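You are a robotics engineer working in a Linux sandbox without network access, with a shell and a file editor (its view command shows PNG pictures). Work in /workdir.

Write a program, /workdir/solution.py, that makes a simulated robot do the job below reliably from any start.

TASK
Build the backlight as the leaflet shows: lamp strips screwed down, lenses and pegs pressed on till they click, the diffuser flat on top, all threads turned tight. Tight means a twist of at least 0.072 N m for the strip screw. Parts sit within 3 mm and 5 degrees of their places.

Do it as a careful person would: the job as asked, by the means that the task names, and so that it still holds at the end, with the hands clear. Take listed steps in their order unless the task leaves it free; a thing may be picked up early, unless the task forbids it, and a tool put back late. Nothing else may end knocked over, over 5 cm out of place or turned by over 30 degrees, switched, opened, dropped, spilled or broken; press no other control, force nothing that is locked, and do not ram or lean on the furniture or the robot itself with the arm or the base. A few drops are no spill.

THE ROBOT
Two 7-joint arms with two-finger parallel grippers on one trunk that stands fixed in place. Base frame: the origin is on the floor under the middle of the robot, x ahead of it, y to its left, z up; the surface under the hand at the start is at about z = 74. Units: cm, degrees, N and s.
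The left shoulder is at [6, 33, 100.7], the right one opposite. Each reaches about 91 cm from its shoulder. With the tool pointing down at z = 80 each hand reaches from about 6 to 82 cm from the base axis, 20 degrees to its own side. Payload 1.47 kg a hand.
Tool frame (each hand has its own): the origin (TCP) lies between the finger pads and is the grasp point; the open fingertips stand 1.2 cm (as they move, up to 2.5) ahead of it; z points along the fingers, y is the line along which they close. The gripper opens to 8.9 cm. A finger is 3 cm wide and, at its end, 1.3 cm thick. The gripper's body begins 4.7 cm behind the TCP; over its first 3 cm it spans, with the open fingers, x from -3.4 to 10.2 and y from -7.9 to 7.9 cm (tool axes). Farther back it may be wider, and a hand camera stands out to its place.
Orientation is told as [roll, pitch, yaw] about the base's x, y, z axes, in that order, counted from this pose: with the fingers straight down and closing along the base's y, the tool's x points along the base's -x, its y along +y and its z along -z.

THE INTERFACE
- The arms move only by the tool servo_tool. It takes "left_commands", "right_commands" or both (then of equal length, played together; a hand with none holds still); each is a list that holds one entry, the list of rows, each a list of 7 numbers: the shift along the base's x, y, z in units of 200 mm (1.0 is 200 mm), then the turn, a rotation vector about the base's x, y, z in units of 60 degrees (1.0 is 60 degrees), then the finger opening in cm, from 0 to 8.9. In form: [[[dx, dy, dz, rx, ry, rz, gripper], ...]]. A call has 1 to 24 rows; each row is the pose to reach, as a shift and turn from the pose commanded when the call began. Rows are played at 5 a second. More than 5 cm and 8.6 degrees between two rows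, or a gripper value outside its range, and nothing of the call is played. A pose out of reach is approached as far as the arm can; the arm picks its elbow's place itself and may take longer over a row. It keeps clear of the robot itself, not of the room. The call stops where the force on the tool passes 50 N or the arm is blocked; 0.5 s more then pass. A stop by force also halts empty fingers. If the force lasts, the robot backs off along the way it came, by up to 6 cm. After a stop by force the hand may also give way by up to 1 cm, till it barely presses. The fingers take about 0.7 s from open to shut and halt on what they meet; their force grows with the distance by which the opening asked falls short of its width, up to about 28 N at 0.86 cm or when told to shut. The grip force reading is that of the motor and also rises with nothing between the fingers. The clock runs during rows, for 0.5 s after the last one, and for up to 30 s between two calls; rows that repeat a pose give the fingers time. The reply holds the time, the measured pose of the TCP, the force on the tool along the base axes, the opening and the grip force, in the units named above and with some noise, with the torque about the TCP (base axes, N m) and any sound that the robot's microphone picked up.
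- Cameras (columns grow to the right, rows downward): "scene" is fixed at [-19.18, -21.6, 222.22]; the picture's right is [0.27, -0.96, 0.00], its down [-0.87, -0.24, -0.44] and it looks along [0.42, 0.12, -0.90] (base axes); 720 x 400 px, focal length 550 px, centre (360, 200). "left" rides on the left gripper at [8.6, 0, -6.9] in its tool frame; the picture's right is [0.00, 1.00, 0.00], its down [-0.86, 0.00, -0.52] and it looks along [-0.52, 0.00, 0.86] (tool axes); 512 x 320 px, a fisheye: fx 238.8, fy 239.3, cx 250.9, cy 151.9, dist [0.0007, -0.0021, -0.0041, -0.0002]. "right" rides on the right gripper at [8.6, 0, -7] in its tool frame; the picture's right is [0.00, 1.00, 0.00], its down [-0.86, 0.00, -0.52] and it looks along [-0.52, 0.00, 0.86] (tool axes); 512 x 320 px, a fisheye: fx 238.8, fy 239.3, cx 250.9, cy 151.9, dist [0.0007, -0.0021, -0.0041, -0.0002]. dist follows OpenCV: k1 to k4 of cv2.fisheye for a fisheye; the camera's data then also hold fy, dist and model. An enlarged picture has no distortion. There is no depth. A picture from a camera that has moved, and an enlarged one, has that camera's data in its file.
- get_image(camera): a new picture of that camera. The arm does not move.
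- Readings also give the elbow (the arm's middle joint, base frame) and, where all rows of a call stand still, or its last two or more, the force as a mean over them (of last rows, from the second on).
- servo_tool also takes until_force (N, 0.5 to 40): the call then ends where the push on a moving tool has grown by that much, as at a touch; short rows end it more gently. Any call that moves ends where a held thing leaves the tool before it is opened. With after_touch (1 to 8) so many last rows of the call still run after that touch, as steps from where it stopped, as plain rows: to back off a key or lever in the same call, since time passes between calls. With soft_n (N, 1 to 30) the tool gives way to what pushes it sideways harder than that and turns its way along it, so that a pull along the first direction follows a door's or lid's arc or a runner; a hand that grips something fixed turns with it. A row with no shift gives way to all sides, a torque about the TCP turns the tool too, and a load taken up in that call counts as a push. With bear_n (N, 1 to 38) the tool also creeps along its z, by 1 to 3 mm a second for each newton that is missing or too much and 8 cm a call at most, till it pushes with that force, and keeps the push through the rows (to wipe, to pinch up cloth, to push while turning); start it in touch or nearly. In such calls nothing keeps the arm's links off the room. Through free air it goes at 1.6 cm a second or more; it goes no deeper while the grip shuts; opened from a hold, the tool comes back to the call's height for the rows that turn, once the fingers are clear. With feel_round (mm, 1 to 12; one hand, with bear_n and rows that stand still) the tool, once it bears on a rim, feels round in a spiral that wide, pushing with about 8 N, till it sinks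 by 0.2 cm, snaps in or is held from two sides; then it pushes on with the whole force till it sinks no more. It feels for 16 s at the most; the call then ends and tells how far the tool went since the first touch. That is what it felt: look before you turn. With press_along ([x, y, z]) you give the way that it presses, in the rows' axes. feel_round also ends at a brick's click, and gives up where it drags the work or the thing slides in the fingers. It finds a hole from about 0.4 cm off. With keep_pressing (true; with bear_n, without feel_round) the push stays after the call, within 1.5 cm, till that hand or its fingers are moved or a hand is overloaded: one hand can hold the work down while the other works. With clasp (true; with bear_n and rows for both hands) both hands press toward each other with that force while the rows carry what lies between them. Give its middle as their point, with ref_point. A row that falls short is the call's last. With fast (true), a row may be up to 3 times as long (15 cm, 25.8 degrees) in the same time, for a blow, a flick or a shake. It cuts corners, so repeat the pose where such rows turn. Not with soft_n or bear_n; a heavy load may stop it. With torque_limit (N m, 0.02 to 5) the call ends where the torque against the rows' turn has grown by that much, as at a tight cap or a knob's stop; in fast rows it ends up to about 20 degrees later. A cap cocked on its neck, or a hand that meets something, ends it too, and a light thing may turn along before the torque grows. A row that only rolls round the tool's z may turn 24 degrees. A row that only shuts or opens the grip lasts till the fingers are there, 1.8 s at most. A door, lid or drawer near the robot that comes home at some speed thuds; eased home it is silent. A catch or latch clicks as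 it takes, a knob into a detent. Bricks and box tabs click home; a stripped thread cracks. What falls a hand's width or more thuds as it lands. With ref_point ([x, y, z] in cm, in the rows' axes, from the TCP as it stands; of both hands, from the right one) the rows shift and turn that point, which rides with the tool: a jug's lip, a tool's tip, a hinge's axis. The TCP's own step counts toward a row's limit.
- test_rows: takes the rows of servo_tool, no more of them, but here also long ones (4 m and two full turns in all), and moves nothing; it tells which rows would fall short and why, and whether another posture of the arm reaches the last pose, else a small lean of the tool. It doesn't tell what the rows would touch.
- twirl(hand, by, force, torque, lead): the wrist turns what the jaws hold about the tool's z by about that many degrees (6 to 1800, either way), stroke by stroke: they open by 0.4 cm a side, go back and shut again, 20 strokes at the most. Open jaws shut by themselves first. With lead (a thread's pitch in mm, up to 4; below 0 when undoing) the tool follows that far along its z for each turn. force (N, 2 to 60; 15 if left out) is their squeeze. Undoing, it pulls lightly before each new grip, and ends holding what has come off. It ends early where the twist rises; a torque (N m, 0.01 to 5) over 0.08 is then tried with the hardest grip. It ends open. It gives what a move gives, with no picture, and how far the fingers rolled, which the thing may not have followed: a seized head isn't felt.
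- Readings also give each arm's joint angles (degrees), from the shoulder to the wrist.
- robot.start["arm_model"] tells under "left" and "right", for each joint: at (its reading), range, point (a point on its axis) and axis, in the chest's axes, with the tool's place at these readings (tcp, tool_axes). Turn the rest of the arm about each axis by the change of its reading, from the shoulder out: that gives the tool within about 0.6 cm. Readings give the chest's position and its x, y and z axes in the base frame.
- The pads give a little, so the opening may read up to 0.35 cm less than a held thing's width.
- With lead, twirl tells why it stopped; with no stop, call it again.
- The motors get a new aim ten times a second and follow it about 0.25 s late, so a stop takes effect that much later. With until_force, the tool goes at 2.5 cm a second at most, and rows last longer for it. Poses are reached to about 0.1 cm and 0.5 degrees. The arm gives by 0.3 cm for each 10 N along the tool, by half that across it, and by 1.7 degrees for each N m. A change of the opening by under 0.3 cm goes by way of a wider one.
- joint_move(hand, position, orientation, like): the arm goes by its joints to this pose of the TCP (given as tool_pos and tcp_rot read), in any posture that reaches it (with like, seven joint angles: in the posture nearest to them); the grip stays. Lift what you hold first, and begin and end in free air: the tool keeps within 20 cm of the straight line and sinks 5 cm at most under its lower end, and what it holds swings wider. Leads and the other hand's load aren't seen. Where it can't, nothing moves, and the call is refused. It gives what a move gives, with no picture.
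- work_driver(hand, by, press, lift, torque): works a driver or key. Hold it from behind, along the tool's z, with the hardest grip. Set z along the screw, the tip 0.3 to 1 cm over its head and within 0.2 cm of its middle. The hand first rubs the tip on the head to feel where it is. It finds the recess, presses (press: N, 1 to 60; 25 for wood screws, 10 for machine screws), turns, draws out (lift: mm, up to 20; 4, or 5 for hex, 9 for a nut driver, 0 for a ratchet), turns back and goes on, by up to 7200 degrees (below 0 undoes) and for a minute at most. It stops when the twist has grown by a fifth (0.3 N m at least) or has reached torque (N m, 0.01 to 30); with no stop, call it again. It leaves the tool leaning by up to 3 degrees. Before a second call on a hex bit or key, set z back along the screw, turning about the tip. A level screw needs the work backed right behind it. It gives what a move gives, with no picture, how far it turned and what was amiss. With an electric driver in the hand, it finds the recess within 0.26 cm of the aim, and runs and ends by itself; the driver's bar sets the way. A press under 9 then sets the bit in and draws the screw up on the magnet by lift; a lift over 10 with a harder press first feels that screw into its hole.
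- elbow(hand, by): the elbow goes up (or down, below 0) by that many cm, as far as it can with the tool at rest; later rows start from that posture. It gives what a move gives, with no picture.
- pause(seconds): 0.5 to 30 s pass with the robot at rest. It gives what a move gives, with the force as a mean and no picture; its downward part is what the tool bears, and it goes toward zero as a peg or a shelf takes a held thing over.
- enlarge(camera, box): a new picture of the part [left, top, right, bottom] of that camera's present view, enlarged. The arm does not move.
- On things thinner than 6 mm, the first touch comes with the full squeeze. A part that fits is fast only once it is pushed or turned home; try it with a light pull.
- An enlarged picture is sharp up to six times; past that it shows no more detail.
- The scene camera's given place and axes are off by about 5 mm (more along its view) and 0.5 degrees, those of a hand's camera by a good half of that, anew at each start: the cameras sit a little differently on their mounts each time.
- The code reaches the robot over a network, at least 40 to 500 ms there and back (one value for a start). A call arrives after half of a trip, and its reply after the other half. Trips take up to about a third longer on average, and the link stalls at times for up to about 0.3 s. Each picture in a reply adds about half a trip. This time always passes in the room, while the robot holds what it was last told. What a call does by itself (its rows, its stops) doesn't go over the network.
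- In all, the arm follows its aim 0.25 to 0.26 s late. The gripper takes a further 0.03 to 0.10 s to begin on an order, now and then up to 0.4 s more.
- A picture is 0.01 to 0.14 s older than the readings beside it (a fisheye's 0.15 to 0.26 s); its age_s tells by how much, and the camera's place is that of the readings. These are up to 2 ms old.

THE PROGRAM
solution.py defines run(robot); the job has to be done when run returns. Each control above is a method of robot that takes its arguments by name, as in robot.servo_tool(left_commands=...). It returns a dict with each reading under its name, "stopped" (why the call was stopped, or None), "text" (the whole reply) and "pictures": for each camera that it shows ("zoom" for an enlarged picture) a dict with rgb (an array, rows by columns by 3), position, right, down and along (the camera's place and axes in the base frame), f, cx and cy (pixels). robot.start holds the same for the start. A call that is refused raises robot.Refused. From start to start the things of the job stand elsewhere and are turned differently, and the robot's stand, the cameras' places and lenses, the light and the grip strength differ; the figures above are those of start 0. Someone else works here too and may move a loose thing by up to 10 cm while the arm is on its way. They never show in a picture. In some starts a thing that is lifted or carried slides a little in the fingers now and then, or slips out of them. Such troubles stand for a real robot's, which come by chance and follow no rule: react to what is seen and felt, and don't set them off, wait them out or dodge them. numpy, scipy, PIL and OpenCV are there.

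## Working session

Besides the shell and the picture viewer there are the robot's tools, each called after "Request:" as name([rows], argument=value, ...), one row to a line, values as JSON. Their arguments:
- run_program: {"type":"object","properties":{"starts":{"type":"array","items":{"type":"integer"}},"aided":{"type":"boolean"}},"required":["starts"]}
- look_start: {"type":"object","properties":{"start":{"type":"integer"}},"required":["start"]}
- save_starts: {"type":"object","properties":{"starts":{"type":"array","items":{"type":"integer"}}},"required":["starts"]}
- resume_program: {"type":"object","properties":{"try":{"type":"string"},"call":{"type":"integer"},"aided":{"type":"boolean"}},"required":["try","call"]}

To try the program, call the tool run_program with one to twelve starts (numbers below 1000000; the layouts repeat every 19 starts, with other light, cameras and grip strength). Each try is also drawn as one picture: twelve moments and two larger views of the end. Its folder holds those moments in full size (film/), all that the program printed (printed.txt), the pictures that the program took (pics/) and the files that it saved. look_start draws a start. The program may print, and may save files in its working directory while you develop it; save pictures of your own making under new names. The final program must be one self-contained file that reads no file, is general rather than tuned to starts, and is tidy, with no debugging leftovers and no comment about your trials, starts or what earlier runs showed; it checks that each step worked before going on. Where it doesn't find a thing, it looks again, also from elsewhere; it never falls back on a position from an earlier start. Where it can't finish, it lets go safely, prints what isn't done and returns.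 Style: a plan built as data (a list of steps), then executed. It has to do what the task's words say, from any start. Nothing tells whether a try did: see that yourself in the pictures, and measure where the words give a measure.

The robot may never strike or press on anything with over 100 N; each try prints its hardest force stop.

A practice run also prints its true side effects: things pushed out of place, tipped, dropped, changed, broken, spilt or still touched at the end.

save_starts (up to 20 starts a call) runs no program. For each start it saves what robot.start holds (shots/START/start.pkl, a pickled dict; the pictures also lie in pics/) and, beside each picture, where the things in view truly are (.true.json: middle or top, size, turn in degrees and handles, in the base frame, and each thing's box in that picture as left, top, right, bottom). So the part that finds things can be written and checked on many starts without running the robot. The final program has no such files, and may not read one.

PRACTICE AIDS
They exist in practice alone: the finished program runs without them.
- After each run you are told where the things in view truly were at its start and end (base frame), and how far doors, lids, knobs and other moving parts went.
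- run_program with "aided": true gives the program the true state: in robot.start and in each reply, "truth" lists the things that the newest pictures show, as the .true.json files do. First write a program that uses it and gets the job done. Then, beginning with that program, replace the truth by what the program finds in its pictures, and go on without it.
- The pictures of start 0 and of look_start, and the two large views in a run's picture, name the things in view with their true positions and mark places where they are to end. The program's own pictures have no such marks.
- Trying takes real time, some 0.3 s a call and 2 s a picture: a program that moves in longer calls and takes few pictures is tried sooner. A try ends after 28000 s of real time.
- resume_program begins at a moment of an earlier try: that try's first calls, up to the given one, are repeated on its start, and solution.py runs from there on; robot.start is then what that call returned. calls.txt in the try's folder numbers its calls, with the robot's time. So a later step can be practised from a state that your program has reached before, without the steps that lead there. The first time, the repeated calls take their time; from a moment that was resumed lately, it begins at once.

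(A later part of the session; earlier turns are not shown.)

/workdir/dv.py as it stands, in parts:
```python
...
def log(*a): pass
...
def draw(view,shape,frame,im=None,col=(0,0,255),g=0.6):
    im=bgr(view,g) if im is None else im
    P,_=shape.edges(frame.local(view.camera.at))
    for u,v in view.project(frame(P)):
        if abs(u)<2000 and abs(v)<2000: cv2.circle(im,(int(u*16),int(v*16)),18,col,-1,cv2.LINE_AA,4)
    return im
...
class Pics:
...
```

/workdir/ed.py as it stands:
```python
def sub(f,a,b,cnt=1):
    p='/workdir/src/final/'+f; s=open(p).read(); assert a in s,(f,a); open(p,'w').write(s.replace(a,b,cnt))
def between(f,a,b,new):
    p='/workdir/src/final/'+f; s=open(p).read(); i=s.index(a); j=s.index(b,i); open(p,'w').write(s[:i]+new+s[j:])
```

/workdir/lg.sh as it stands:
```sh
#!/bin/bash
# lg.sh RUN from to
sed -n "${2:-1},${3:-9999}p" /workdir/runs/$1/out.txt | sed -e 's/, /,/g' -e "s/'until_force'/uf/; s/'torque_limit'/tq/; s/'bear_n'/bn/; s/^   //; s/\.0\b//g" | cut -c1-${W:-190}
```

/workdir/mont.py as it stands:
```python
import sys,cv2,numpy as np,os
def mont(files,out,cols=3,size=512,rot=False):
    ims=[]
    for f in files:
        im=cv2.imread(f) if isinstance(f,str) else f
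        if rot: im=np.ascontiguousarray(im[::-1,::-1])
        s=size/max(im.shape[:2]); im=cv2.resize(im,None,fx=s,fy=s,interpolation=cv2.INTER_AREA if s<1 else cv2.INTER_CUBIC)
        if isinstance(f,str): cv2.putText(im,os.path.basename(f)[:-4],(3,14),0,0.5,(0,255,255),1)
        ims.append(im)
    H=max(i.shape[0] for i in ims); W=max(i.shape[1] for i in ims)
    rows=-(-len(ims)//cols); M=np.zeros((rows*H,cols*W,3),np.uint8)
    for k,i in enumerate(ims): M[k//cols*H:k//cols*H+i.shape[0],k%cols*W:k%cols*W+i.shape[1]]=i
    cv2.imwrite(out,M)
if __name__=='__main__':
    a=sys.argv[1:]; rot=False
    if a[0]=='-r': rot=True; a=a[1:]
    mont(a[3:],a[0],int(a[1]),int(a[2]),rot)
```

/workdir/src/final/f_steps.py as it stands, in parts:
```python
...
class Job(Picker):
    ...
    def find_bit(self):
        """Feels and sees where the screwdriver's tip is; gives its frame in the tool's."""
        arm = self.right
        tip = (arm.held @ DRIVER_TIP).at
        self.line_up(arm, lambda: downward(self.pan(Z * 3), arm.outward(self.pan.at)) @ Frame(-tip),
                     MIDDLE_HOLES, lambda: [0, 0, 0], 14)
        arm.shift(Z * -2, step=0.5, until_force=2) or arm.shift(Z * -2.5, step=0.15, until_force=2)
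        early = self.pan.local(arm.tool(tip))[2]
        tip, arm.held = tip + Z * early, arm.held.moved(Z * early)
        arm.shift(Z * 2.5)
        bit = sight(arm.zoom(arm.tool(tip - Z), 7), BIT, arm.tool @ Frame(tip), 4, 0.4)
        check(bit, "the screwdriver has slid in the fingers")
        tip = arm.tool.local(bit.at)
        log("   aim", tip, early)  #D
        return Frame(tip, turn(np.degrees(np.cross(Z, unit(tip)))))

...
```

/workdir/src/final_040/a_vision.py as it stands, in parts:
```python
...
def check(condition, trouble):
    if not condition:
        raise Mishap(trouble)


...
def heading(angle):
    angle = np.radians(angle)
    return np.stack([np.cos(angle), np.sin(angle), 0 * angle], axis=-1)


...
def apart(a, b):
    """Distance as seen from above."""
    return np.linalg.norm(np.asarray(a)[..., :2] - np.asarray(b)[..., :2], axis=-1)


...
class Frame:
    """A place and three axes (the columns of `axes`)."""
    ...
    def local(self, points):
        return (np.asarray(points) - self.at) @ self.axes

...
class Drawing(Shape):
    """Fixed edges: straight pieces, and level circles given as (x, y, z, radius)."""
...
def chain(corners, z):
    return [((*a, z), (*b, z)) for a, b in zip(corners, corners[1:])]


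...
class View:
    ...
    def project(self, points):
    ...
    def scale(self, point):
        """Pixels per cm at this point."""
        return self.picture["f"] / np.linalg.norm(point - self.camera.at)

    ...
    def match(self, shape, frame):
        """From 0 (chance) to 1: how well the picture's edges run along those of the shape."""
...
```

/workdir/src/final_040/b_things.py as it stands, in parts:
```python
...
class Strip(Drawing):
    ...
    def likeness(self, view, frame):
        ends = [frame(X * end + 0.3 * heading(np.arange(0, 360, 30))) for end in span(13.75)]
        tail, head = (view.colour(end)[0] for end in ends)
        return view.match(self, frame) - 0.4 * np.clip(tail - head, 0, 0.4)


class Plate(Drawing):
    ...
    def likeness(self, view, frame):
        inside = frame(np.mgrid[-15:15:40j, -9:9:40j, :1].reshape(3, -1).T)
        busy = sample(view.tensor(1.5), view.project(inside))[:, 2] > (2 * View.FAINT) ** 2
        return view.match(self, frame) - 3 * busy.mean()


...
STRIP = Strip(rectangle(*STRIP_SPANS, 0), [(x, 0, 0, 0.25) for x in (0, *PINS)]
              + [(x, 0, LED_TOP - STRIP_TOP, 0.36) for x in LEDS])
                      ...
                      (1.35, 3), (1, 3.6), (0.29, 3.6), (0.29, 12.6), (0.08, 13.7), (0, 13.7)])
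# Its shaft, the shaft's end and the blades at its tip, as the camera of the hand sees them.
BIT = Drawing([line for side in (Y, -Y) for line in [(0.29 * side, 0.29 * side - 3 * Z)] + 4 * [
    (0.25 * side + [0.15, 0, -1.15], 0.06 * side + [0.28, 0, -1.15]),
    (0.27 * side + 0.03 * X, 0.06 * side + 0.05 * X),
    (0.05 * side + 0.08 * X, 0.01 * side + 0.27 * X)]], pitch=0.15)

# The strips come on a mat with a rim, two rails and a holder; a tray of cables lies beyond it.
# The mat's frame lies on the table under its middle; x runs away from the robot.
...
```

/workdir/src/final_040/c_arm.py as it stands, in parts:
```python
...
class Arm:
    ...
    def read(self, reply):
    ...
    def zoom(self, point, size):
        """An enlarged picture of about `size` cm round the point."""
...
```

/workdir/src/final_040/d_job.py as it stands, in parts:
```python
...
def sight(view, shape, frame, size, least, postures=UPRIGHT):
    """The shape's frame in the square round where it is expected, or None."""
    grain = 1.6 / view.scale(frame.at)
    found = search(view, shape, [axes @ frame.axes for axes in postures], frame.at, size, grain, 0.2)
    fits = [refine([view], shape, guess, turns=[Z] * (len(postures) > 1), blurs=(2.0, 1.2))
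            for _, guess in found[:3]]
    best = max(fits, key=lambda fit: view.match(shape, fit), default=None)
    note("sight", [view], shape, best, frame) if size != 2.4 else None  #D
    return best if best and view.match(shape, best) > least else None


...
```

View /workdir/runs/040_start13/film.png

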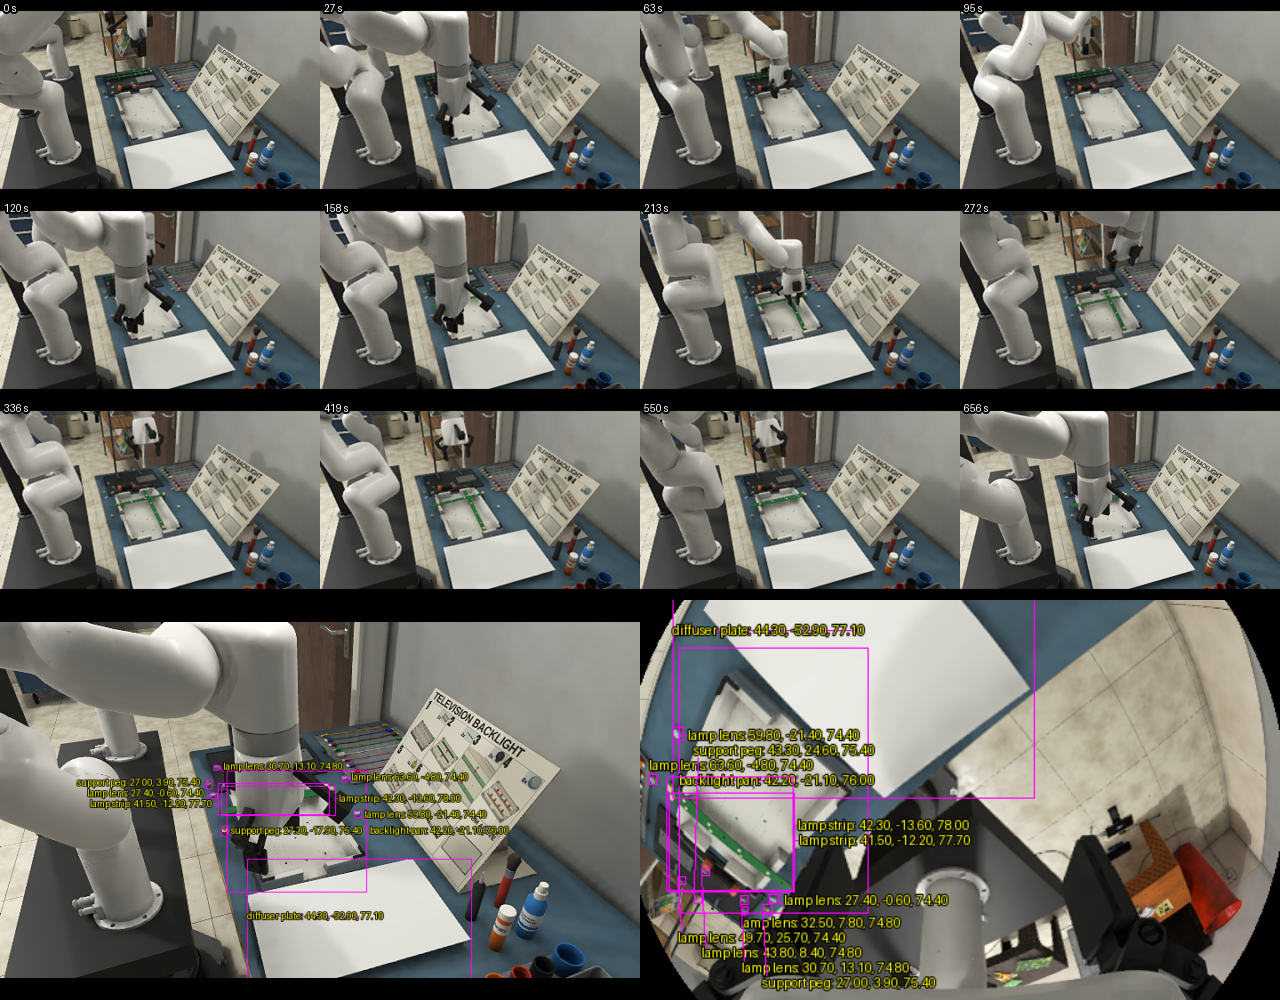

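```bash
cd /workdir; for s in 3 1 12; do echo "=== $s"; W=170 ./lg.sh 040_start$s 10 400 | grep -v "^settled\|^> \|^sight\|locate PAN\|elbow" | cut -c1-150 | tail -n 42; done
```

```text
=== 3
locate STRIP [52] [0.4] [50.92,-11.06,76.03] y-89.1 t0
locate STRIP [53] [0.34] [53,-14.27,76.03] y91.1 t0
locate STRIP [54] [0.35] [50.85,-7.57,76.03] y89.8 t0
locate STRIP [55] [0.11] [40.81,-32.17,76.03] y0.3 t0
locate STRIP [56] [0.1] [39.68,-32.19,76.03] y0.2 t0
locate STRIP [57] [0.4] [42.93,-54.19,76.03] y-0.1 t0
locate STRIP [58] [0.38] [43.14,-54.33,76.03] y0.6 t0
!! MISHAP lay a lamp strip on its pins it was not found 
== lay a lamp strip on its pins (-4.5,)
locate STRIP [61] [0.18] [53.88,-4.93,76.03] y-88 t0
locate STRIP [62] [0.35] [45.8,-54.33,76.03] y0.2 t0
locate STRIP [63] [0.23] [45.65,13.78,76.03] y4.7 t0
locate STRIP [64] [0.4] [59.84,38.2,76.03] y-0.1 t0
locate STRIP [65] [0.39] [44.16,9.68,76.03] y-0.2 t0 TRUE [43.3,9.2] [74,75] 0 0
locate STRIP [66] [0.37] [46.11,38.17,76.03] y-180 t0
locate STRIP [67] [0.47] [46.38,9.86,76.03] y178.3 t0
locate STRIP [68] [0.35] [60.13,51.57,76.03] y0 t0
locate STRIP [69] [0.21] [53.51,-6.63,76.03] y-87.8 t0
locate STRIP [70] [0.28] [36.35,51.85,76.03] y-178.9 t0
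locate STRIP [71] [0.35] [50.89,-7.6,76.03] y-90 t0
locate STRIP [72] [0.36] [53.02,-14.26,76.03] y91.1 t0
locate STRIP [73] [0.81] [46.89,-9.9,75.36] y-90.1 t2 TRUE [46.9,-9.8] [74.9,75.9] -89 0
ends STRIP [74] [0.84] [46.97,-9.78,75.36] y-89.4 t2 TRUE [46.9,-9.8] [74.9,75.9] -89 0
long STRIP [74,75] [0.88,0.92] [46.94,-9.87,75.08] y-89.4 t0 TRUE [46.9,-9.8] [74.9,75.9] -89 0
long STRIP [74,76] [0.89,0.85] [46.96,-9.85,75.06] y-89.5 t0 TRUE [46.9,-9.8] [74.9,75.9] -89 0
grasp 1.42 [1.5] [13.69,-0,2.66]
locate STRIP [77] [0.83] [42.54,-2.11,77.51] y-179.4 t0 TRUE [42.5,-2] [77.2,78.2] -179 0
ends STRIP [78] [0.9] [42.6,-2.07,77.51] y-179.4 t0 TRUE [42.5,-2] [77.2,78.2] -179 0
long STRIP [78,79] [0.9,0.86] [42.6,-2.09,77.41] y-179.4 t0 TRUE [42.5,-2] [77.2,78.2] -179 0
grasp 1.82 [1.8] [0.03,0,2.13]
!! MISHAP lay a lamp strip on its pins the right hand lost what it held 
== lay a lamp strip on its pins (-4.5,)
locate STRIP [82] [0.58] [41.58,-5.02,76.24] y25.2 t4 TRUE [41.5,-5] [74.6,78.5] -155 6
ends STRIP [83] [0.89] [41.62,-5.03,76.24] y-155 t4 TRUE [41.5,-5] [74.6,78.5] -155 6
long STRIP [83,84] [0.89,0.9] [41.56,-5.04,76.24] y-155 t6 TRUE [41.5,-5] [74.6,78.5] -155 6
grasp 1.78 [1.8] [-0.02,0,2.08]
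held strip STRIP [86] [0.92] [37.98,-10,79.43] y-89.7 t0 d [0.04,-0.09,-0.17] TRUE [37.9,-10] [79.2,80.4] -90 4
strip height [-0.01,-0.04,0.07]
strip height [-0.01,-0.04,0.07]
strip height [-0.01,-0.04,0.07]
strip ends [0.03,0.03]
-- done; call 265 t 651.7 rt 981
=== 1
!! MISHAP lay a lamp strip on its pins the fingers met something 
== lay a lamp strip on its pins (4.5,)
locate STRIP [46] [0.87] [39.82,0.87,77.35] y-58.6 t8 TRUE [39.8,0.8] [74.9,80.3] -58 10
ends STRIP [47] [0.9] [39.82,0.88,77.35] y-58.5 t8 TRUE [39.8,0.8] [74.9,80.3] -58 10
long STRIP [47,48] [0.9,0.88] [39.83,0.86,77.29] y-58.5 t9 TRUE [39.8,0.8] [74.9,80.3] -58 10
long STRIP [47,49] [0.89,0.73] [39.86,0.87,77.31] y-58.5 t8 TRUE [39.8,0.8] [74.9,80.3] -58 10
!! MISHAP lay a lamp strip on its pins the fingers met something 
== lay a lamp strip on its pins (4.5,)
locate STRIP [52] [0.87] [39.83,0.9,77.35] y-58.7 t8 TRUE [39.8,0.8] [74.9,80.3] -58 10
ends STRIP [53] [0.89] [39.82,0.91,77.35] y-58.5 t8 TRUE [39.8,0.8] [74.9,80.3] -58 10
long STRIP [53,54] [0.89,0.84] [39.82,0.88,77.31] y-58.6 t9 TRUE [39.8,0.8] [74.9,80.3] -58 10
long STRIP [53,55] [0.89,0.76] [39.79,0.87,77.28] y-58.7 t8 TRUE [39.8,0.8] [74.9,80.3] -58 10
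!! MISHAP lay a lamp strip on its pins the fingers met something 
== lay a lamp strip on its pins (4.5,)
locate STRIP [58] [0.87] [39.81,0.91,77.32] y-58.7 t8 TRUE [39.8,0.8] [74.9,80.3] -58 10
ends STRIP [59] [0.89] [39.82,0.9,77.32] y-58.6 t8 TRUE [39.8,0.8] [74.9,80.3] -58 10
long STRIP [59,60] [0.89,0.86] [39.84,0.88,77.32] y-58.6 t9 TRUE [39.8,0.8] [74.9,80.3] -58 10
grasp 1.81 [1.8] [-4.44,-0,2.18]
held strip STRIP [62] [0.8] [44.09,-5.5,79.63] y-91.1 t0 d [0.02,-0.03,0] TRUE [44,-5.5] [79.3,80.6] -91 6
strip height [-0.03,-0.03,1.1]
strip height [0.02,-0.01,1.07]
strip height [0.02,0.02,1.05]
strip ends [0.54,0.15]
!! MISHAP lay a lamp strip on its pins the strip is off its pins 
== lay a lamp strip on its pins (4.5,)
locate STRIP [67] [0.85] [44.16,-5.49,76.77] y-91.7 t6 TRUE [44.2,-5.6] [74.9,79.3] -91 7
ends STRIP [68] [0.9] [44.16,-5.5,76.77] y-91.5 t6 TRUE [44.2,-5.6] [74.9,79.3] -91 7
long STRIP [68,69] [0.89,0.89] [44.16,-5.54,76.77] y-91.5 t7 TRUE [44.2,-5.6] [74.9,79.3] -91 7
grasp 1.81 [1.8] [-0.02,-0,2.15]
held strip STRIP [71] [0.86] [44.19,-5.58,79.65] y-91.2 t0 d [0.03,-0.17,0] TRUE [44.2,-5.4] [79.2,80.5] -91 1
strip height [0.03,-0.15,1.01]
strip height [0.03,0,0.99]
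strip height [0.01,0.04,0.99]
strip ends [0.51,0.15]
!! MISHAP lay a lamp strip on its pins the strip is off its pins 
== lay a lamp strip on its pins (4.5,)
locate STRIP [76] [0.85] [44.15,-5.25,76.82] y-91.5 t6 TRUE [44.2,-5.3] [74.9,79.4] -91 7
ends STRIP [77] [0.91] [44.16,-5.23,76.82] y-91.2 t6 TRUE [44.2,-5.3] [74.9,79.4] -91 7
long STRIP [77,78] [0.91,0.87] [44.15,-5.28,76.82] y-91.2 t7 TRUE [44.2,-5.3] [74.9,79.4] -91 7
grasp 1.8 [1.8] [0.06,0,2.16]
held strip STRIP [80] [0.89] [44.19,-5.23,79.58] y-90.9 t0 d [0.02,-0.01,0] TRUE [44.2,-5.2] [79.3,80.4] -91 1
!! MISHAP lay a lamp strip on its pins the left arm is held up 
=== 12
long STRIP [28,29] [0.91,0.94] [41.47,-12.95,74.97] y-72.7 t1 TRUE [41.4,-12.9] [74.9,75.9] -73 0
long STRIP [28,30] [0.88,0.92] [41.44,-12.93,75.09] y-72.9 t0 TRUE [41.4,-12.9] [74.9,75.9] -73 0
!! MISHAP lay a lamp strip on its pins the fingers met something 
== lay a lamp strip on its pins (4.5,)
locate STRIP [33] [0.91] [41.47,-12.95,74.97] y-72.8 t0 TRUE [41.4,-12.9] [74.9,75.9] -73 0
ends STRIP [34] [0.92] [41.48,-12.91,74.97] y-72.8 t0 TRUE [41.4,-12.9] [74.9,75.9] -73 0
long STRIP [34,35] [0.9,0.91] [41.44,-12.93,75.05] y-72.8 t0 TRUE [41.4,-12.9] [74.9,75.9] -73 0
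long STRIP [34,36] [0.9,0.87] [41.47,-12.95,75.06] y-72.9 t0 TRUE [41.4,-12.9] [74.9,75.9] -73 0
!! MISHAP lay a lamp strip on its pins the fingers met something 
== lay a lamp strip on its pins (4.5,)
locate STRIP [39] [0.6] [42.32,-16.36,76.02] y-72.9 t0
ends STRIP [40] [0.91] [41.41,-12.96,75.01] y-72.8 t0 TRUE [41.4,-12.9] [74.9,75.9] -73 0
long STRIP [40,41] [0.9,0.87] [41.44,-12.96,75.04] y-72.8 t0 TRUE [41.4,-12.9] [74.9,75.9] -73 0
long STRIP [40,42] [0.91,0.91] [41.41,-12.97,75.1] y-72.8 t0 TRUE [41.4,-12.9] [74.9,75.9] -73 0
!! MISHAP lay a lamp strip on its pins the fingers met something 
== lay a lamp strip on its pins (4.5,)
locate STRIP [45] [0.57] [42.4,-16.36,76.02] y-73 t0
ends STRIP [46] [0.55] [42.54,-16.37,76.02] y-72.6 t0
long STRIP [46,47] [0.47,0.54] [42.5,-16.32,75.08] y-72.8 t0
!! MISHAP lay a lamp strip on its pins it was moved while the hand came 
== lay a lamp strip on its pins (4.5,)
locate STRIP [51] [0.6] [42.33,-16.33,76.02] y-72.8 t0
ends STRIP [52] [0.56] [42.51,-16.39,76.02] y-72.7 t0
long STRIP [52,53] [0.48,0.54] [42.48,-16.36,75.05] y-72.8 t0
long STRIP [52,54] [0.41,0.5] [42.43,-16.25,74.69] y-72.8 t2
!! MISHAP lay a lamp strip on its pins the fingers met something 
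== lay a lamp strip on its pins (4.5,)
locate STRIP [57] [0.59] [42.45,-16.34,76.02] y-72.9 t0
ends STRIP [58] [0.55] [42.54,-16.4,76.02] y-72.7 t0
!! MISHAP lay a lamp strip on its pins it is not where it was seen 
== lay a lamp strip on its pins (4.5,)
locate STRIP [61] [0.9] [41.48,-12.91,74.93] y-72.8 t0 TRUE [41.4,-12.9] [74.9,75.9] -73 0
ends STRIP [62] [0.92] [41.49,-12.94,74.93] y-72.8 t0 TRUE [41.4,-12.9] [74.9,75.9] -73 0
long STRIP [62,63] [0.9,0.88] [41.46,-12.95,75.05] y-72.8 t0 TRUE [41.4,-12.9] [74.9,75.9] -73 0
long STRIP [62,64] [0.88,0.92] [41.44,-12.98,75.12] y-72.9 t0 TRUE [41.4,-12.9] [74.9,75.9] -73 0
!! MISHAP lay a lamp strip on its pins the fingers met something 
== lay a lamp strip on its pins (4.5,)
locate STRIP [67] [0.91] [41.47,-12.95,74.96] y-72.8 t0 TRUE [41.4,-12.9] [74.9,75.9] -73 0
ends STRIP [68] [0.91] [41.48,-12.95,74.96] y-72.8 t0 TRUE [41.4,-12.9] [74.9,75.9] -73 0
long STRIP [68,69] [0.91,0.89] [41.45,-12.96,75.06] y-72.8 t0 TRUE [41.4,-12.9] [74.9,75.9] -73 0
long STRIP [68,70] [0.89,0.92] [41.43,-12.97,75.08] y-72.9 t0 TRUE [41.4,-12.9] [74.9,75.9] -73 0
!! MISHAP lay a lamp strip on its pins the fingers met something 
```

```bash
cd /workdir; W=200 ./lg.sh 040_start10 10 400 | grep -v "^settled\|^sight HOLE\|locate PAN\|elbow\|PAN_MARKS" | cut -c1-150 | tail -n 44; echo; W=200 ./lg.sh 040_start16 10 400 | grep -n "BIT\|aim\|MISHAP"
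```

```text
> l {uf: 4} [41.29,-1.58,79.33,0.1,2.3,-0.3] F [0.6,-0.5,0] w 4.22 
> l {uf: 3} [41.28,-1.63,77.93,-0.1,2.5,-0.5] F [0.5,0.2,0] w 4.22 
grasp 3.34 [3.2] [-0.02,-0,1.81]
> l {uf: 4.5} [41.26,-1.68,80.74,-0.1,2.6,0] F [-0.6,-0.5,-0.1] w 3.34 
> r {uf: 4} [39.95,-2.95,98.72,24.7,0,0.2] F [-0.8,-0.2,-0.3] w 5.63 
> r {uf: 3} [39.95,-2.49,97.25,24.7,-0.7,0.2] F [0.5,-0.8,0.1] w 5.63 
grasp 3.32 [3.2] [-0,-0,5.68]
sight MIDDLE_HOLES [64] [0.98] [38.14,-25.13,74.92] y-91.2 t0 d [0.02,-0.02,0]
> r {uf: 2} [38.16,-25.15,95.31,0,0.2,13.5] F [-0.6,1.1,-1.8] w 3.32 
> r {uf: 2} [38.12,-25.09,94.53,0,0.2,13.5] F [-0.3,-0.8,-1.1] w 3.32 STOP
sight BIT [65] [0.33] [37.89,-25.65,77.45] y13.5 t180 d [-0.16,-0.36,0]
!! MISHAP drive the screwdriver has slid in the fingers 
> r {uf: 5} [38.16,-25.21,100.11,0,0.2,13.5] F [-0.1,0,-1.1] w 3.32 
> l {uf: 4} [40.13,3.27,93.45,-1.3,65.1,89.1] F [-0.9,-0.4,-0.1] w 5.72 
> l {uf: 3} [39.92,1.81,92.81,-1.3,65.1,89.1] F [0.2,0.1,0.3] w 5.72 
grasp 3.32 [3.2] [0.02,-0,1.79]
> l {uf: 2.5} [41.21,-1.58,77.93,0.3,-0.3,-0.3] F [0.4,-0.2,0.3] w 3.32 STOP
== drive ()
locate DRIVER [66] [0.11] [26.93,-31.37,76.04] y91 t0
locate DRIVER [67] [0.1] [26.93,-31.39,76.04] y91.1 t0
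locate DRIVER [68] [0.78] [41.12,-1.54,76.04] y-0.4 t0
sight DRIVER [69] [0.81] [41.11,-1.51,76.04] y-0.4 t0 d [-0.01,0.03,0]
sight DRIVER [69] [-0.17] [43.12,-3.46,76.04] y-177.8 t0 d [1.99,-1.92,0]
ends DRIVER [69] [0.81] [41.11,-1.51,76.04] y-0.4 t0
sight DRIVER [70] [0.19] [41.12,-1.55,76.04] y-0.4 t0 d [0.01,-0.04,0]
long DRIVER [69,70] [0.84,0.36] [41.1,-1.55,76.06] y-0.2 t3
> l {uf: 4} [41.4,-1.46,79.36,-0.1,2.8,-0.4] F [-0.1,-0.8,-0.3] w 4.13 
> l {uf: 3} [41.14,-1.55,77.92,0.2,2.6,0] F [-0.8,0.2,0.3] w 4.13 
grasp 3.35 [3.2] [0.01,-0,1.77]
> l {uf: 4.5} [41.22,-1.6,80.82,0.1,2.6,0] F [1,0.2,-1.3] w 3.35 
> r {uf: 4} [39.83,-2.92,98.62,25,-0.1,-0.1] F [0.4,0.2,0] w 5.63 
> r {uf: 3} [39.9,-2.34,97.26,25,-0.1,-0.1] F [0.1,0.3,-1] w 5.63 
grasp 3.33 [3.2] [-0.05,-0,5.65]
sight MIDDLE_HOLES [71] [0.98] [38.13,-25.13,74.92] y-91.2 t0 d [-0.01,0,0]
> r {uf: 2} [38.04,-25.11,95.28,0.1,0,13.8] F [-0.4,0.2,-0.7] w 3.33 
> r {uf: 2} [38.08,-25.2,94.41,0,0,13.8] F [0.1,-0.9,0] w 3.33 STOP
sight BIT [72] [0.33] [38.09,-25.78,77.42] y13.8 t180 d [0.17,-0.63,0]
!! MISHAP drive the screwdriver has slid in the fingers 
> r {uf: 5} [38.06,-25.09,99.96,0.1,0,13.8] F [-0.1,0.2,-0.9] w 3.33 
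> l {uf: 4} [39.95,2.93,93.22,-0.8,64.7,89.5] F [-1.1,-0.6,0.1] w 5.69 
> l {uf: 3} [39.97,1.53,92.65,-0.9,65.4,88.9] F [0.6,0,-0.3] w 5.69 
grasp 3.34 [3.2] [0.01,-0,1.83]
> l {uf: 2.5} [41.27,-1.51,78.02,0.4,0.1,-0.4] F [-1.1,0.3,0.2] w 3.34 STOP
> l {uf: 5} [41.24,-1.49,85.97,0.4,0.1,-0.4] F [1.4,-0.9,-0.5] w 4.17 

24:sight BIT [20] [0.63] [44.22,-21.77,77.42] y17.5 t180 d [0.06,-0.76,0]
25:aim [-0.29,0.78,19.64] 0.25
29:!! MISHAP put the screwdriver back the right hand lost what it held 
66:!! MISHAP drive the left hand lost what it held 
97:!! MISHAP drive the left hand lost what it held 
110:!! MISHAP drive the fingers met something 
149:sight BIT [52] [0.39] [43.98,-21.34,77.43] y18.1 t180 d [0,-0.76,0]
150:!! MISHAP drive the screwdriver has slid in the fingers 
182:sight BIT [59] [0.43] [43.87,-21.31,77.43] y18.1 t180 d [-0.05,-0.74,0]
183:aim [-0.27,0.7,19.64] 0.27
```

```bash
cd /workdir; cat dv.py; grep -h "sight BIT" runs/035_start*/out.txt runs/039_start*/out.txt runs/040_start*/out.txt | awk '{print $4}' | tr '\n' ' '; python3 - <<'E'
import numpy as np, cv2
exec(open('dv.py').read())
ims=[]
for run,ids in (('040_start10',(65,72)),('040_start16',(20,52,59))):
    P=Pics(run)
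    for f in P.fits:
        if f[1]=='BIT' and f[2][0] in ids:
            v=P[f[2][0]]
            im=draw(v,BIT,Frame(f[3],f[4])) 
            ims.append(cv2.resize(im,(400,400)))
cv2.imwrite('tmp/a.png',np.hstack(ims))
E
```

```text
import sys,pickle,glob,time,os; sys.path.insert(0,'/workdir')
for _f in sorted(glob.glob('/workdir/src/final/[a-f]_*.py')): exec(compile(open(_f).read(),_f,'exec'))
from mont import mont
def log(*a): pass
def note(*a): pass
def bgr(view,g=0.6): return np.ascontiguousarray((255*(view.rgb/255)**g).astype(np.uint8)[...,::-1])
def draw(view,shape,frame,im=None,col=(0,0,255),g=0.6):
    im=bgr(view,g) if im is None else im
    P,_=shape.edges(frame.local(view.camera.at))
    for u,v in view.project(frame(P)):
        if abs(u)<2000 and abs(v)<2000: cv2.circle(im,(int(u*16),int(v*16)),18,col,-1,cv2.LINE_AA,4)
    return im
def loadall(f):
    out=[]
    if not os.path.exists(f): return out
    with open(f,'rb') as h:
        while True:
            try: out.append(pickle.load(h))
            except Exception: return out
def rundir(run): return glob.glob(f'/workdir/runs/{run}')[0] if '_' in run else run
class Pics:
    def __init__(s,run): s.d={p['id']:p for p in loadall(rundir(run)+'/pics.pkl')}; s.fits=loadall(rundir(run)+'/fits.pkl')
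    def __getitem__(s,i):
        p=dict(s.d[i]); p['rgb']=cv2.imdecode(p['rgb'],1); return View(p,p['fix'] if np.ndim(p['fix']) else np.zeros(6))
def shape_of(n): return Drawing(circles=[(*h,.25) for h in PAN_HOLES]) if n=='PAN_MARKS' else globals()[n.upper()]
[0.67] [0.71] [0.66] [0.65] [0.64] [0.68] [0.7] [0.69] [0.69] [0.7] [0.69] [0.65] [0.64] [0.63] [0.7] [0.68] [0.73] [0.78] [0.7] [0.68] [0.68] [0.74] [0.73] [0.6] [0.62] [0.7] [0.73] [0.65] [0.66] [0.67] [0.73] [0.5] [0.45] [0.57] [0.61] [0.69] [0.48] [0.78] [0.84] [0.67] [0.37] [0.55] [0.32] [0.33] [0.35] [0.35] [0.36] [0.33] [0.33] [0.66] [0.68] [0.65] [0.66] [0.63] [0.39] [0.43] 
```

View /workdir/tmp/a.png

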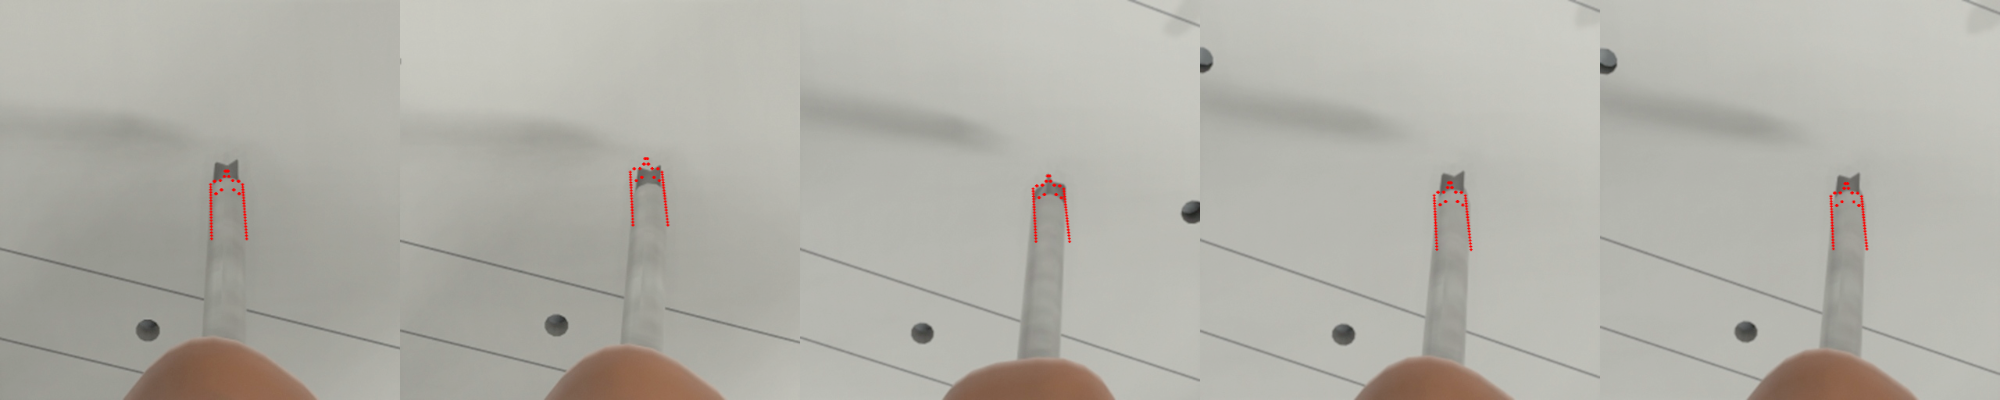

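```bash
cd /workdir; cat > tmp/bit.py <<'E'
exec(open('dv.py').read())
def bit_outline(roll):
    shaft = [(0.29 * side - 1.15 * Z, 0.29 * side - 3.5 * Z) for side in (Y, -Y)]
    collar = chain(0.29 * heading(np.linspace(-60, 60, 5))[:, :2], -1.15)
    blades = []
    for angle in np.array([-90, 0, 90]) + roll:
        out = heading(angle)
        for side in heading(angle + 90), heading(angle - 90):
            if out[0] > -0.3 and side[0] > -0.3:
                blades.append((0.06 * out + TH * side, RB * out + 0.6 * TH * side))
    wide = 0.28 * np.cos(np.radians(roll)) + 0.04 * abs(np.sin(np.radians(2 * roll)))
    flanks = [(wide * side + 0.1*X, wide * side + 0.1*X - 1.1 * Z) for side in (Y, -Y)]
    return Drawing(shaft + flanks + 3 * (collar + blades), pitch=0.15)
TH,RB=0.05,0.27
BITS=[bit_outline(r) for r in np.arange(-45.,45,15)]
ims=[]
for run in sorted(glob.glob('runs/035_start*')+glob.glob('runs/039_start*')+glob.glob('runs/040_start*')):
    P=Pics(run.split('/')[1]); n=0
    for f in P.fits:
        if f[1]=='BIT':
            n+=1
            v=P[f[2][0]]; F=Frame(f[3],f[4]); old=v.match(BIT,F)
            if n>1 and old>0.56: continue
            fits=[(b,sight(v,b,F,4,0.2)) for b in BITS]
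            sc=[v.match(b,g) if g else 0 for b,g in fits]; i=int(np.argmax(sc)); b,g=fits[i]
            print(run[5:],f[2],'%.2f'%old,np.round(sc,2),F.local(g.at).round(2))
            if old<0.62 or len(ims)<3:
                im=draw(v,b,g); u,w=v.project(g.at).astype(int); s=int(0.9*v.scale(g.at))
                ims.append(cv2.resize(im[w-s:w+s,u-s:u+s],(240,240)))
while len(ims)%7: ims.append(ims[0]*0)
cv2.imwrite('tmp/a.png',np.vstack([np.hstack(ims[i:i+7]) for i in range(0,len(ims),7)]))
E
python3 - <<'E'
exec(open('tmp/bit.py').read())
E
```

```text
035_start0 [66] 0.67 [0.53 0.65 0.69 0.68 0.61 0.58] [-0.02 -0.   -0.  ]
035_start10 [78] 0.66 [0.54 0.68 0.72 0.72 0.61 0.6 ] [-0.01  0.01  0.  ]
035_start11 [82] 0.64 [0.47 0.59 0.65 0.66 0.56 0.57] [-0.02  0.    0.  ]
035_start13 [78] 0.70 [0.54 0.65 0.72 0.72 0.63 0.65] [-0.01 -0.   -0.  ]
035_start14 [78] 0.69 [0.59 0.75 0.72 0.74 0.68 0.66] [-0.02  0.   -0.  ]
035_start17 [82] 0.59 [0.47 0.59 0.65 0.63 0.55 0.57] [-0.02  0.    0.  ]
035_start3 [83] 0.70 [0.51 0.68 0.73 0.72 0.6  0.6 ] [-0.01 -0.    0.  ]
035_start4 [78] 0.65 [0.61 0.63 0.56 0.6  0.66 0.66] [-0.05 -0.03 -0.  ]
035_start9 [83] 0.67 [0.57 0.79 0.77 0.75 0.68 0.68] [-0.04 -0.   -0.  ]
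039_start11 [30] 0.50 [0.65 0.57 0.51 0.53 0.69 0.7 ] [0.17 0.01 0.  ]
039_start11 [37] 0.46 [0.61 0.54 0.48 0.56 0.71 0.7 ] [-0.01  0.01  0.  ]
039_start6 [29] 0.57 [0.67 0.69 0.64 0.68 0.76 0.77] [ 0.18 -0.01  0.  ]
039_start7 [20] 0.69 [0.57 0.65 0.68 0.69 0.64 0.65] [-0.03 -0.    0.  ]
039_start7 [44] 0.49 [0.73 0.65 0.49 0.51 0.48 0.57] [ 0.2 -0.  -0. ]
039_start8 [37] 0.78 [0.63 0.63 0.65 0.74 0.74 0.71] [-0.02 -0.01  0.  ]
039_start9 [30] 0.68 [0.64 0.67 0.61 0.72 0.84 0.82] [-0.01 -0.01 -0.  ]
039_start9 [44] 0.37 [0.5  0.42 0.37 0.51 0.54 0.54] [ 0.2   0.03 -0.  ]
039_start9 [51] 0.55 [0.75 0.59 0.49 0.53 0.51 0.74] [ 0.17 -0.02 -0.  ]
040_start10 [30] 0.33 [0.59 0.47 0.41 0.36 0.33 0.48] [ 0.2  -0.02 -0.  ]
040_start10 [37] 0.33 [0.65 0.55 0.42 0.4  0.34 0.55] [ 0.2  -0.01 -0.  ]
040_start10 [44] 0.35 [0.6  0.52 0.37 0.36 0.36 0.48] [ 0.19 -0.01 -0.  ]
040_start10 [51] 0.35 [0.61 0.52 0.36 0.36 0.36 0.47] [-0.13  0.05 -0.  ]
040_start10 [58] 0.36 [0.62 0.54 0.42 0.36 0.35 0.52] [ 0.18 -0.01 -0.  ]
040_start10 [65] 0.34 [0.7  0.63 0.39 0.37 0.38 0.58] [ 0.2  -0.03 -0.  ]
040_start10 [72] 0.34 [0.6  0.56 0.41 0.35 0.35 0.49] [-0.13  0.03 -0.  ]
040_start14 [28] 0.66 [0.53 0.61 0.66 0.66 0.57 0.58] [-0.02 -0.01 -0.  ]
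040_start15 [20] 0.65 [0.59 0.77 0.72 0.74 0.72 0.67] [-0.04  0.    0.  ]
040_start16 [20] 0.63 [0.51 0.55 0.59 0.63 0.6  0.54] [-0.02 -0.01 -0.  ]
040_start16 [52] 0.39 [0.58 0.56 0.4  0.39 0.38 0.51] [0.2  0.01 0.  ]
040_start16 [59] 0.43 [0.62 0.59 0.41 0.4  0.4  0.53] [ 0.19  0.   -0.  ]
```

View /workdir/tmp/a.png

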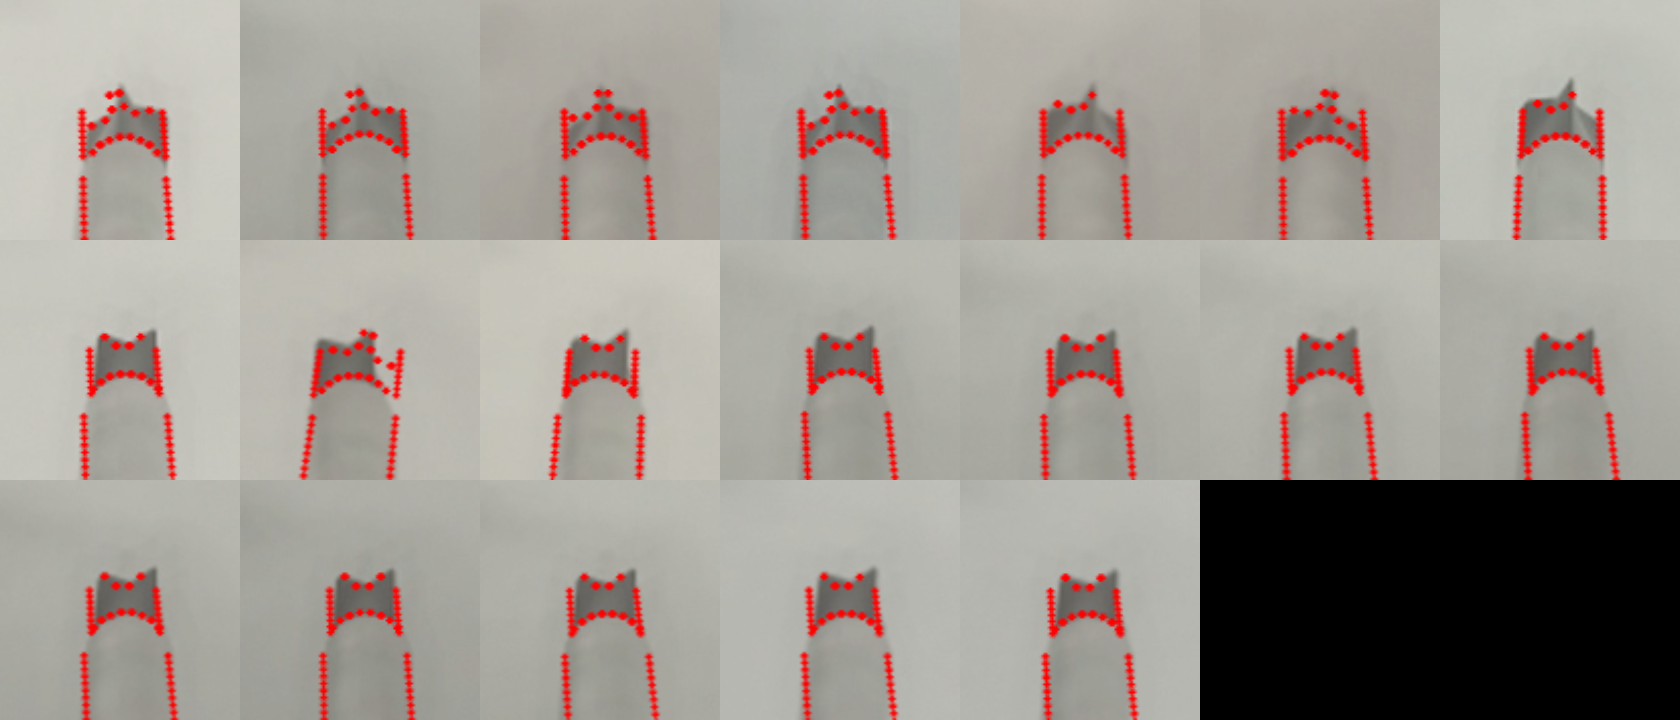

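```bash
cd /workdir; python3 - <<'E'
exec(open('ed.py').read())
between('b_things.py',"# Its shaft, the shaft's end","# The strips come on a mat",'''

def bit_outline(roll):
    """The screwdriver's shaft and its crossed blades, from the tip, as the hand's camera sees them."""
    shaft = [(0.29 * side - 1.15 * Z, 0.29 * side - 3.5 * Z) for side in (Y, -Y)]
    collar = chain(0.29 * heading(np.linspace(-60, 60, 5))[:, :2], -1.15)
    corners = [0.1 * X + 0.29 * heading(roll)[0] * side for side in (Y, -Y)]
    flanks = [(corner, corner - 1.1 * Z) for corner in corners]
    faces = [(heading(roll + blade), heading(roll + blade + side))
             for blade in (-90, 0, 90) for side in (-90, 90)]
    ends = [(0.06 * out + 0.05 * face, 0.27 * out + 0.03 * face)
            for out, face in faces if min(out[0], face[0]) > -0.3]
    return Drawing(shaft + flanks + 3 * (collar + ends), pitch=0.15)


BITS = [bit_outline(roll) for roll in range(-45, 45, 15)]

''')
between('f_steps.py',"        bit = sight(arm.zoom(arm.tool(tip - Z), 7), BIT","        log(\"   aim\"",'''        view = arm.zoom(arm.tool(tip - Z), 7)
        fits = [(bit, sight(view, bit, arm.tool @ Frame(tip), 4, 0.4)) for bit in BITS]
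        fits = [(view.match(bit, frame), frame) for bit, frame in fits if frame]
        check(fits, "the screwdriver has slid in the fingers")
        tip = arm.tool.local(max(fits, key=lambda fit: fit[0])[1].at)
        log("   bit", np.array([fit[0] for fit in fits]))  #D
''')
sub('d_job.py',"if size != 2.4 else None","if size != 2.4 and shape not in BITS else None")
E
cat > tmp/strip.py <<'E'
exec(open('dv.py').read())
for run in sorted(glob.glob('runs/039_start[0-5]')+glob.glob('runs/040_start[0-5]')+glob.glob('runs/040_start1[23]')):
    P=Pics(run.split('/')[1])
    for f in P.fits:
        if f[0]=='locate' and f[1]=='STRIP':
            v=P[f[2][0]]; F=Frame(f[3],f[4])
            spot=np.r_[v.camera.at[:2],74.0]
            T=[t for t in v.picture['truth'] if t['name']=='lamp strip' and abs(np.subtract(t['centre'][:2],spot[:2])).max()<15]
            ok=any(apart(t['centre'],F.at)<1 for t in T) and STRIP.likeness(v,F)>0.7
            if T and not ok: print(run[5:],f[2],'%.2f'%STRIP.likeness(v,F),F.at.round(1),[(t['centre'],t['yaw'],t['tilt']) for t in T])
E
python3 - <<'E'
exec(open('tmp/strip.py').read())
E
```

```text
039_start0 [37] 0.51 [ 41.7 -14.4  76. ] [([41.8, -11.0, 75.4], -90.0, 0)]
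039_start1 [21] 0.58 [43.8 -5.  75.2] [([43.8, -5.0, 75.4], -86.0, 0)]
039_start1 [27] 0.55 [39.5  2.6 77.4] [([39.4, 2.6, 77.7], -3.0, 0)]
039_start1 [32] 0.63 [42.1 -1.  76.5] [([42.0, -1.0, 76.7], -47.0, 7)]
039_start1 [57] 0.55 [39.8  2.5 77.4] [([39.7, 2.5, 77.7], -1.0, 0)]
039_start1 [62] 0.61 [42.2 -2.4 76.3] [([42.1, -2.4, 76.8], -56.0, 7)]
039_start2 [29] 0.62 [40.7 14.  75.5] [([40.7, 14.0, 75.8], -26.0, 4)]
039_start2 [35] 0.51 [ 42.9 -19.1  76. ] [([43.5, -15.8, 75.4], -95.0, 0)]
039_start2 [36] 0.66 [40.6 14.2 76. ] [([40.8, 14.0, 75.8], -26.0, 4)]
039_start2 [42] 0.43 [ 43.6 -12.2  76. ] [([43.5, -15.8, 75.4], -95.0, 0)]
039_start2 [46] 0.43 [ 43.6 -12.2  76. ] [([43.5, -15.8, 75.4], -95.0, 0)]
039_start2 [50] 0.44 [ 43.6 -12.2  76. ] [([43.5, -15.8, 75.4], -95.0, 0)]
039_start2 [55] 0.46 [ 43.6 -12.2  76. ] [([43.5, -15.8, 75.4], -95.0, 0)]
039_start2 [59] 0.42 [ 43.6 -12.2  76. ] [([43.5, -15.8, 75.4], -95.0, 0)]
039_start2 [63] 0.41 [ 43.6 -12.2  76. ] [([43.5, -15.8, 75.4], -95.0, 0)]
039_start2 [64] 0.48 [ 43.8 -12.2  76. ] [([43.5, -15.8, 75.4], -95.0, 0)]
039_start3 [34] 0.56 [ 46.8 -13.2  76. ] [([47.0, -9.8, 75.4], -89.0, 0)]
039_start3 [39] 0.52 [46.9 -6.3 76. ] [([47.0, -9.8, 75.4], -89.0, 0)]
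039_start3 [40] 0.56 [46.9 -6.4 76. ] [([47.0, -9.8, 75.4], -89.0, 0)]
039_start3 [45] 0.53 [ 46.9 -13.2  76. ] [([47.0, -9.8, 75.4], -89.0, 0)]
039_start3 [46] 0.51 [46.9 -6.2 76. ] [([47.0, -9.8, 75.4], -89.0, 0)]
039_start3 [47] 0.59 [44.7 16.9 75.1] [([44.7, 16.9, 75.2], -15.0, 20)]
039_start3 [53] 0.56 [ 46.8 -13.2  76. ] [([47.0, -9.8, 75.4], -89.0, 0)]
039_start3 [58] 0.55 [46.8 -6.3 76. ] [([47.0, -9.8, 75.4], -89.0, 0)]
039_start3 [59] 0.57 [46.9 -6.4 76. ] [([47.0, -9.8, 75.4], -89.0, 0)]
039_start3 [65] 0.53 [46.9 -6.3 76. ] [([47.0, -9.8, 75.4], -89.0, 0)]
039_start3 [66] 0.60 [43.2  8.9 77. ] [([43.2, 9.0, 77.4], -5.0, 9)]
039_start3 [72] 0.58 [46.8 -6.3 76. ] [([47.0, -9.8, 75.4], -89.0, 0)]
039_start4 [20] 0.55 [42.4  2.1 77.4] [([42.3, 2.1, 77.7], 0.0, 0)]
039_start4 [31] 0.54 [43.3 -0.  76. ] [([41.4, 1.0, 78.1], -36.0, 2)]
039_start4 [37] 0.62 [46.3 -5.3 75.4] [([46.3, -5.2, 75.7], -85.0, 1)]
039_start4 [43] 0.55 [41.7  1.7 77.4] [([41.7, 1.8, 77.7], -8.0, 0)]
039_start5 [22] 0.57 [44.6 -2.7 77.5] [([44.7, -2.7, 77.9], -50.0, 2)]
039_start5 [44] 0.55 [ 43.6 -25.9  76. ] [([43.8, -22.4, 75.4], -90.0, 0)]
039_start5 [50] 0.51 [ 43.7 -25.9  76. ] [([43.8, -22.4, 75.4], -90.0, 0)]
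039_start5 [51] 0.57 [40.7  2.4 77.1] [([40.9, 2.3, 77.8], -28.0, 13)]
039_start5 [56] 0.52 [ 43.6 -19.   76. ] [([43.8, -22.4, 75.4], -90.0, 0)]
039_start5 [71] 0.36 [ 35.5 -14.2  76. ] [([43.9, -22.4, 75.4], -89.0, 0), ([39.3, -14.5, 77.7], 0.0, 0)]
039_start5 [72] 0.56 [ 39.2 -14.5  77.4] [([43.9, -22.4, 75.4], -89.0, 0), ([39.3, -14.5, 77.7], 0.0, 0)]
040_start0 [28] 0.23 [ 26.3 -10.4  76. ] [([41.8, -11.0, 75.4], -90.0, 0)]
040_start1 [22] 0.48 [36.4  3.7 76. ] [([39.9, 3.3, 77.7], -2.0, 0)]
040_start1 [23] 0.44 [ 49.5 -10.2  76. ] [([39.9, 3.3, 77.7], -2.0, 0)]
040_start12 [39] 0.59 [ 42.3 -16.4  76. ] [([41.4, -12.9, 75.4], -73.0, 0)]
040_start12 [45] 0.56 [ 42.4 -16.4  76. ] [([41.4, -12.9, 75.4], -73.0, 0)]
040_start12 [51] 0.59 [ 42.3 -16.3  76. ] [([41.4, -12.9, 75.4], -73.0, 0)]
040_start12 [57] 0.58 [ 42.5 -16.3  76. ] [([41.4, -12.9, 75.4], -73.0, 0)]
040_start13 [20] 0.40 [ 46.1 -12.6  76. ] [([42.4, -13.0, 77.7], 0.0, 0)]
040_start13 [21] 0.45 [ 45.2 -12.6  76. ] [([42.4, -13.0, 77.7], 0.0, 0)]
040_start13 [75] 0.55 [ 38.5 -13.5  77.7] [([41.4, -12.2, 77.7], 2.0, 0), ([42.1, -13.5, 78.0], 0.0, 13)]
040_start3 [35] 0.27 [31.3 -9.4 76. ] [([46.9, -9.8, 75.4], -89.0, 0)]
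040_start3 [42] 0.26 [31.3 -9.3 76. ] [([46.9, -9.8, 75.4], -89.0, 0)]
040_start3 [43] 0.43 [47.2  9.3 75.5] [([43.3, 9.2, 74.5], 0.0, 0)]
040_start3 [46] 0.55 [43.8  9.8 76.5] [([43.3, 9.2, 74.5], 0.0, 0)]
040_start3 [48] 0.44 [46.4  9.7 76. ] [([43.3, 9.2, 74.5], 0.0, 0)]
040_start3 [50] 0.21 [ 53.8 -12.7  76. ] [([43.3, 9.2, 74.5], 0.0, 0), ([46.9, -9.8, 75.4], -89.0, 0)]
040_start3 [52] 0.41 [ 50.9 -11.1  76. ] [([43.3, 9.2, 74.5], 0.0, 0), ([46.9, -9.8, 75.4], -89.0, 0)]
040_start3 [53] 0.34 [ 53.  -14.3  76. ] [([46.9, -9.8, 75.4], -89.0, 0)]
040_start3 [54] 0.36 [50.8 -7.6 76. ] [([46.9, -9.8, 75.4], -89.0, 0)]
040_start3 [61] 0.19 [53.9 -4.9 76. ] [([46.9, -9.8, 75.4], -89.0, 0)]
040_start3 [65] 0.41 [44.2  9.7 76. ] [([43.3, 9.2, 74.5], 0.0, 0)]
040_start3 [67] 0.47 [46.4  9.9 76. ] [([43.3, 9.2, 74.5], 0.0, 0)]
040_start3 [69] 0.21 [53.5 -6.6 76. ] [([43.3, 9.2, 74.5], 0.0, 0), ([46.9, -9.8, 75.4], -89.0, 0)]
040_start3 [71] 0.34 [50.9 -7.6 76. ] [([43.3, 9.2, 74.5], 0.0, 0), ([46.9, -9.8, 75.4], -89.0, 0)]
040_start3 [72] 0.36 [ 53.  -14.3  76. ] [([46.9, -9.8, 75.4], -89.0, 0)]
040_start3 [82] 0.57 [41.6 -5.  76.2] [([41.5, -5.0, 76.5], -155.0, 6)]
040_start4 [20] 0.56 [45.9  2.1 76.4] [([42.4, 1.9, 77.7], 0.0, 0)]
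040_start4 [25] 0.60 [38.9  1.8 77.3] [([42.4, 1.9, 77.7], 0.0, 0)]
040_start4 [42] 0.19 [30.6 -5.5 76. ] [([46.7, -5.8, 75.4], -90.0, 0)]
```

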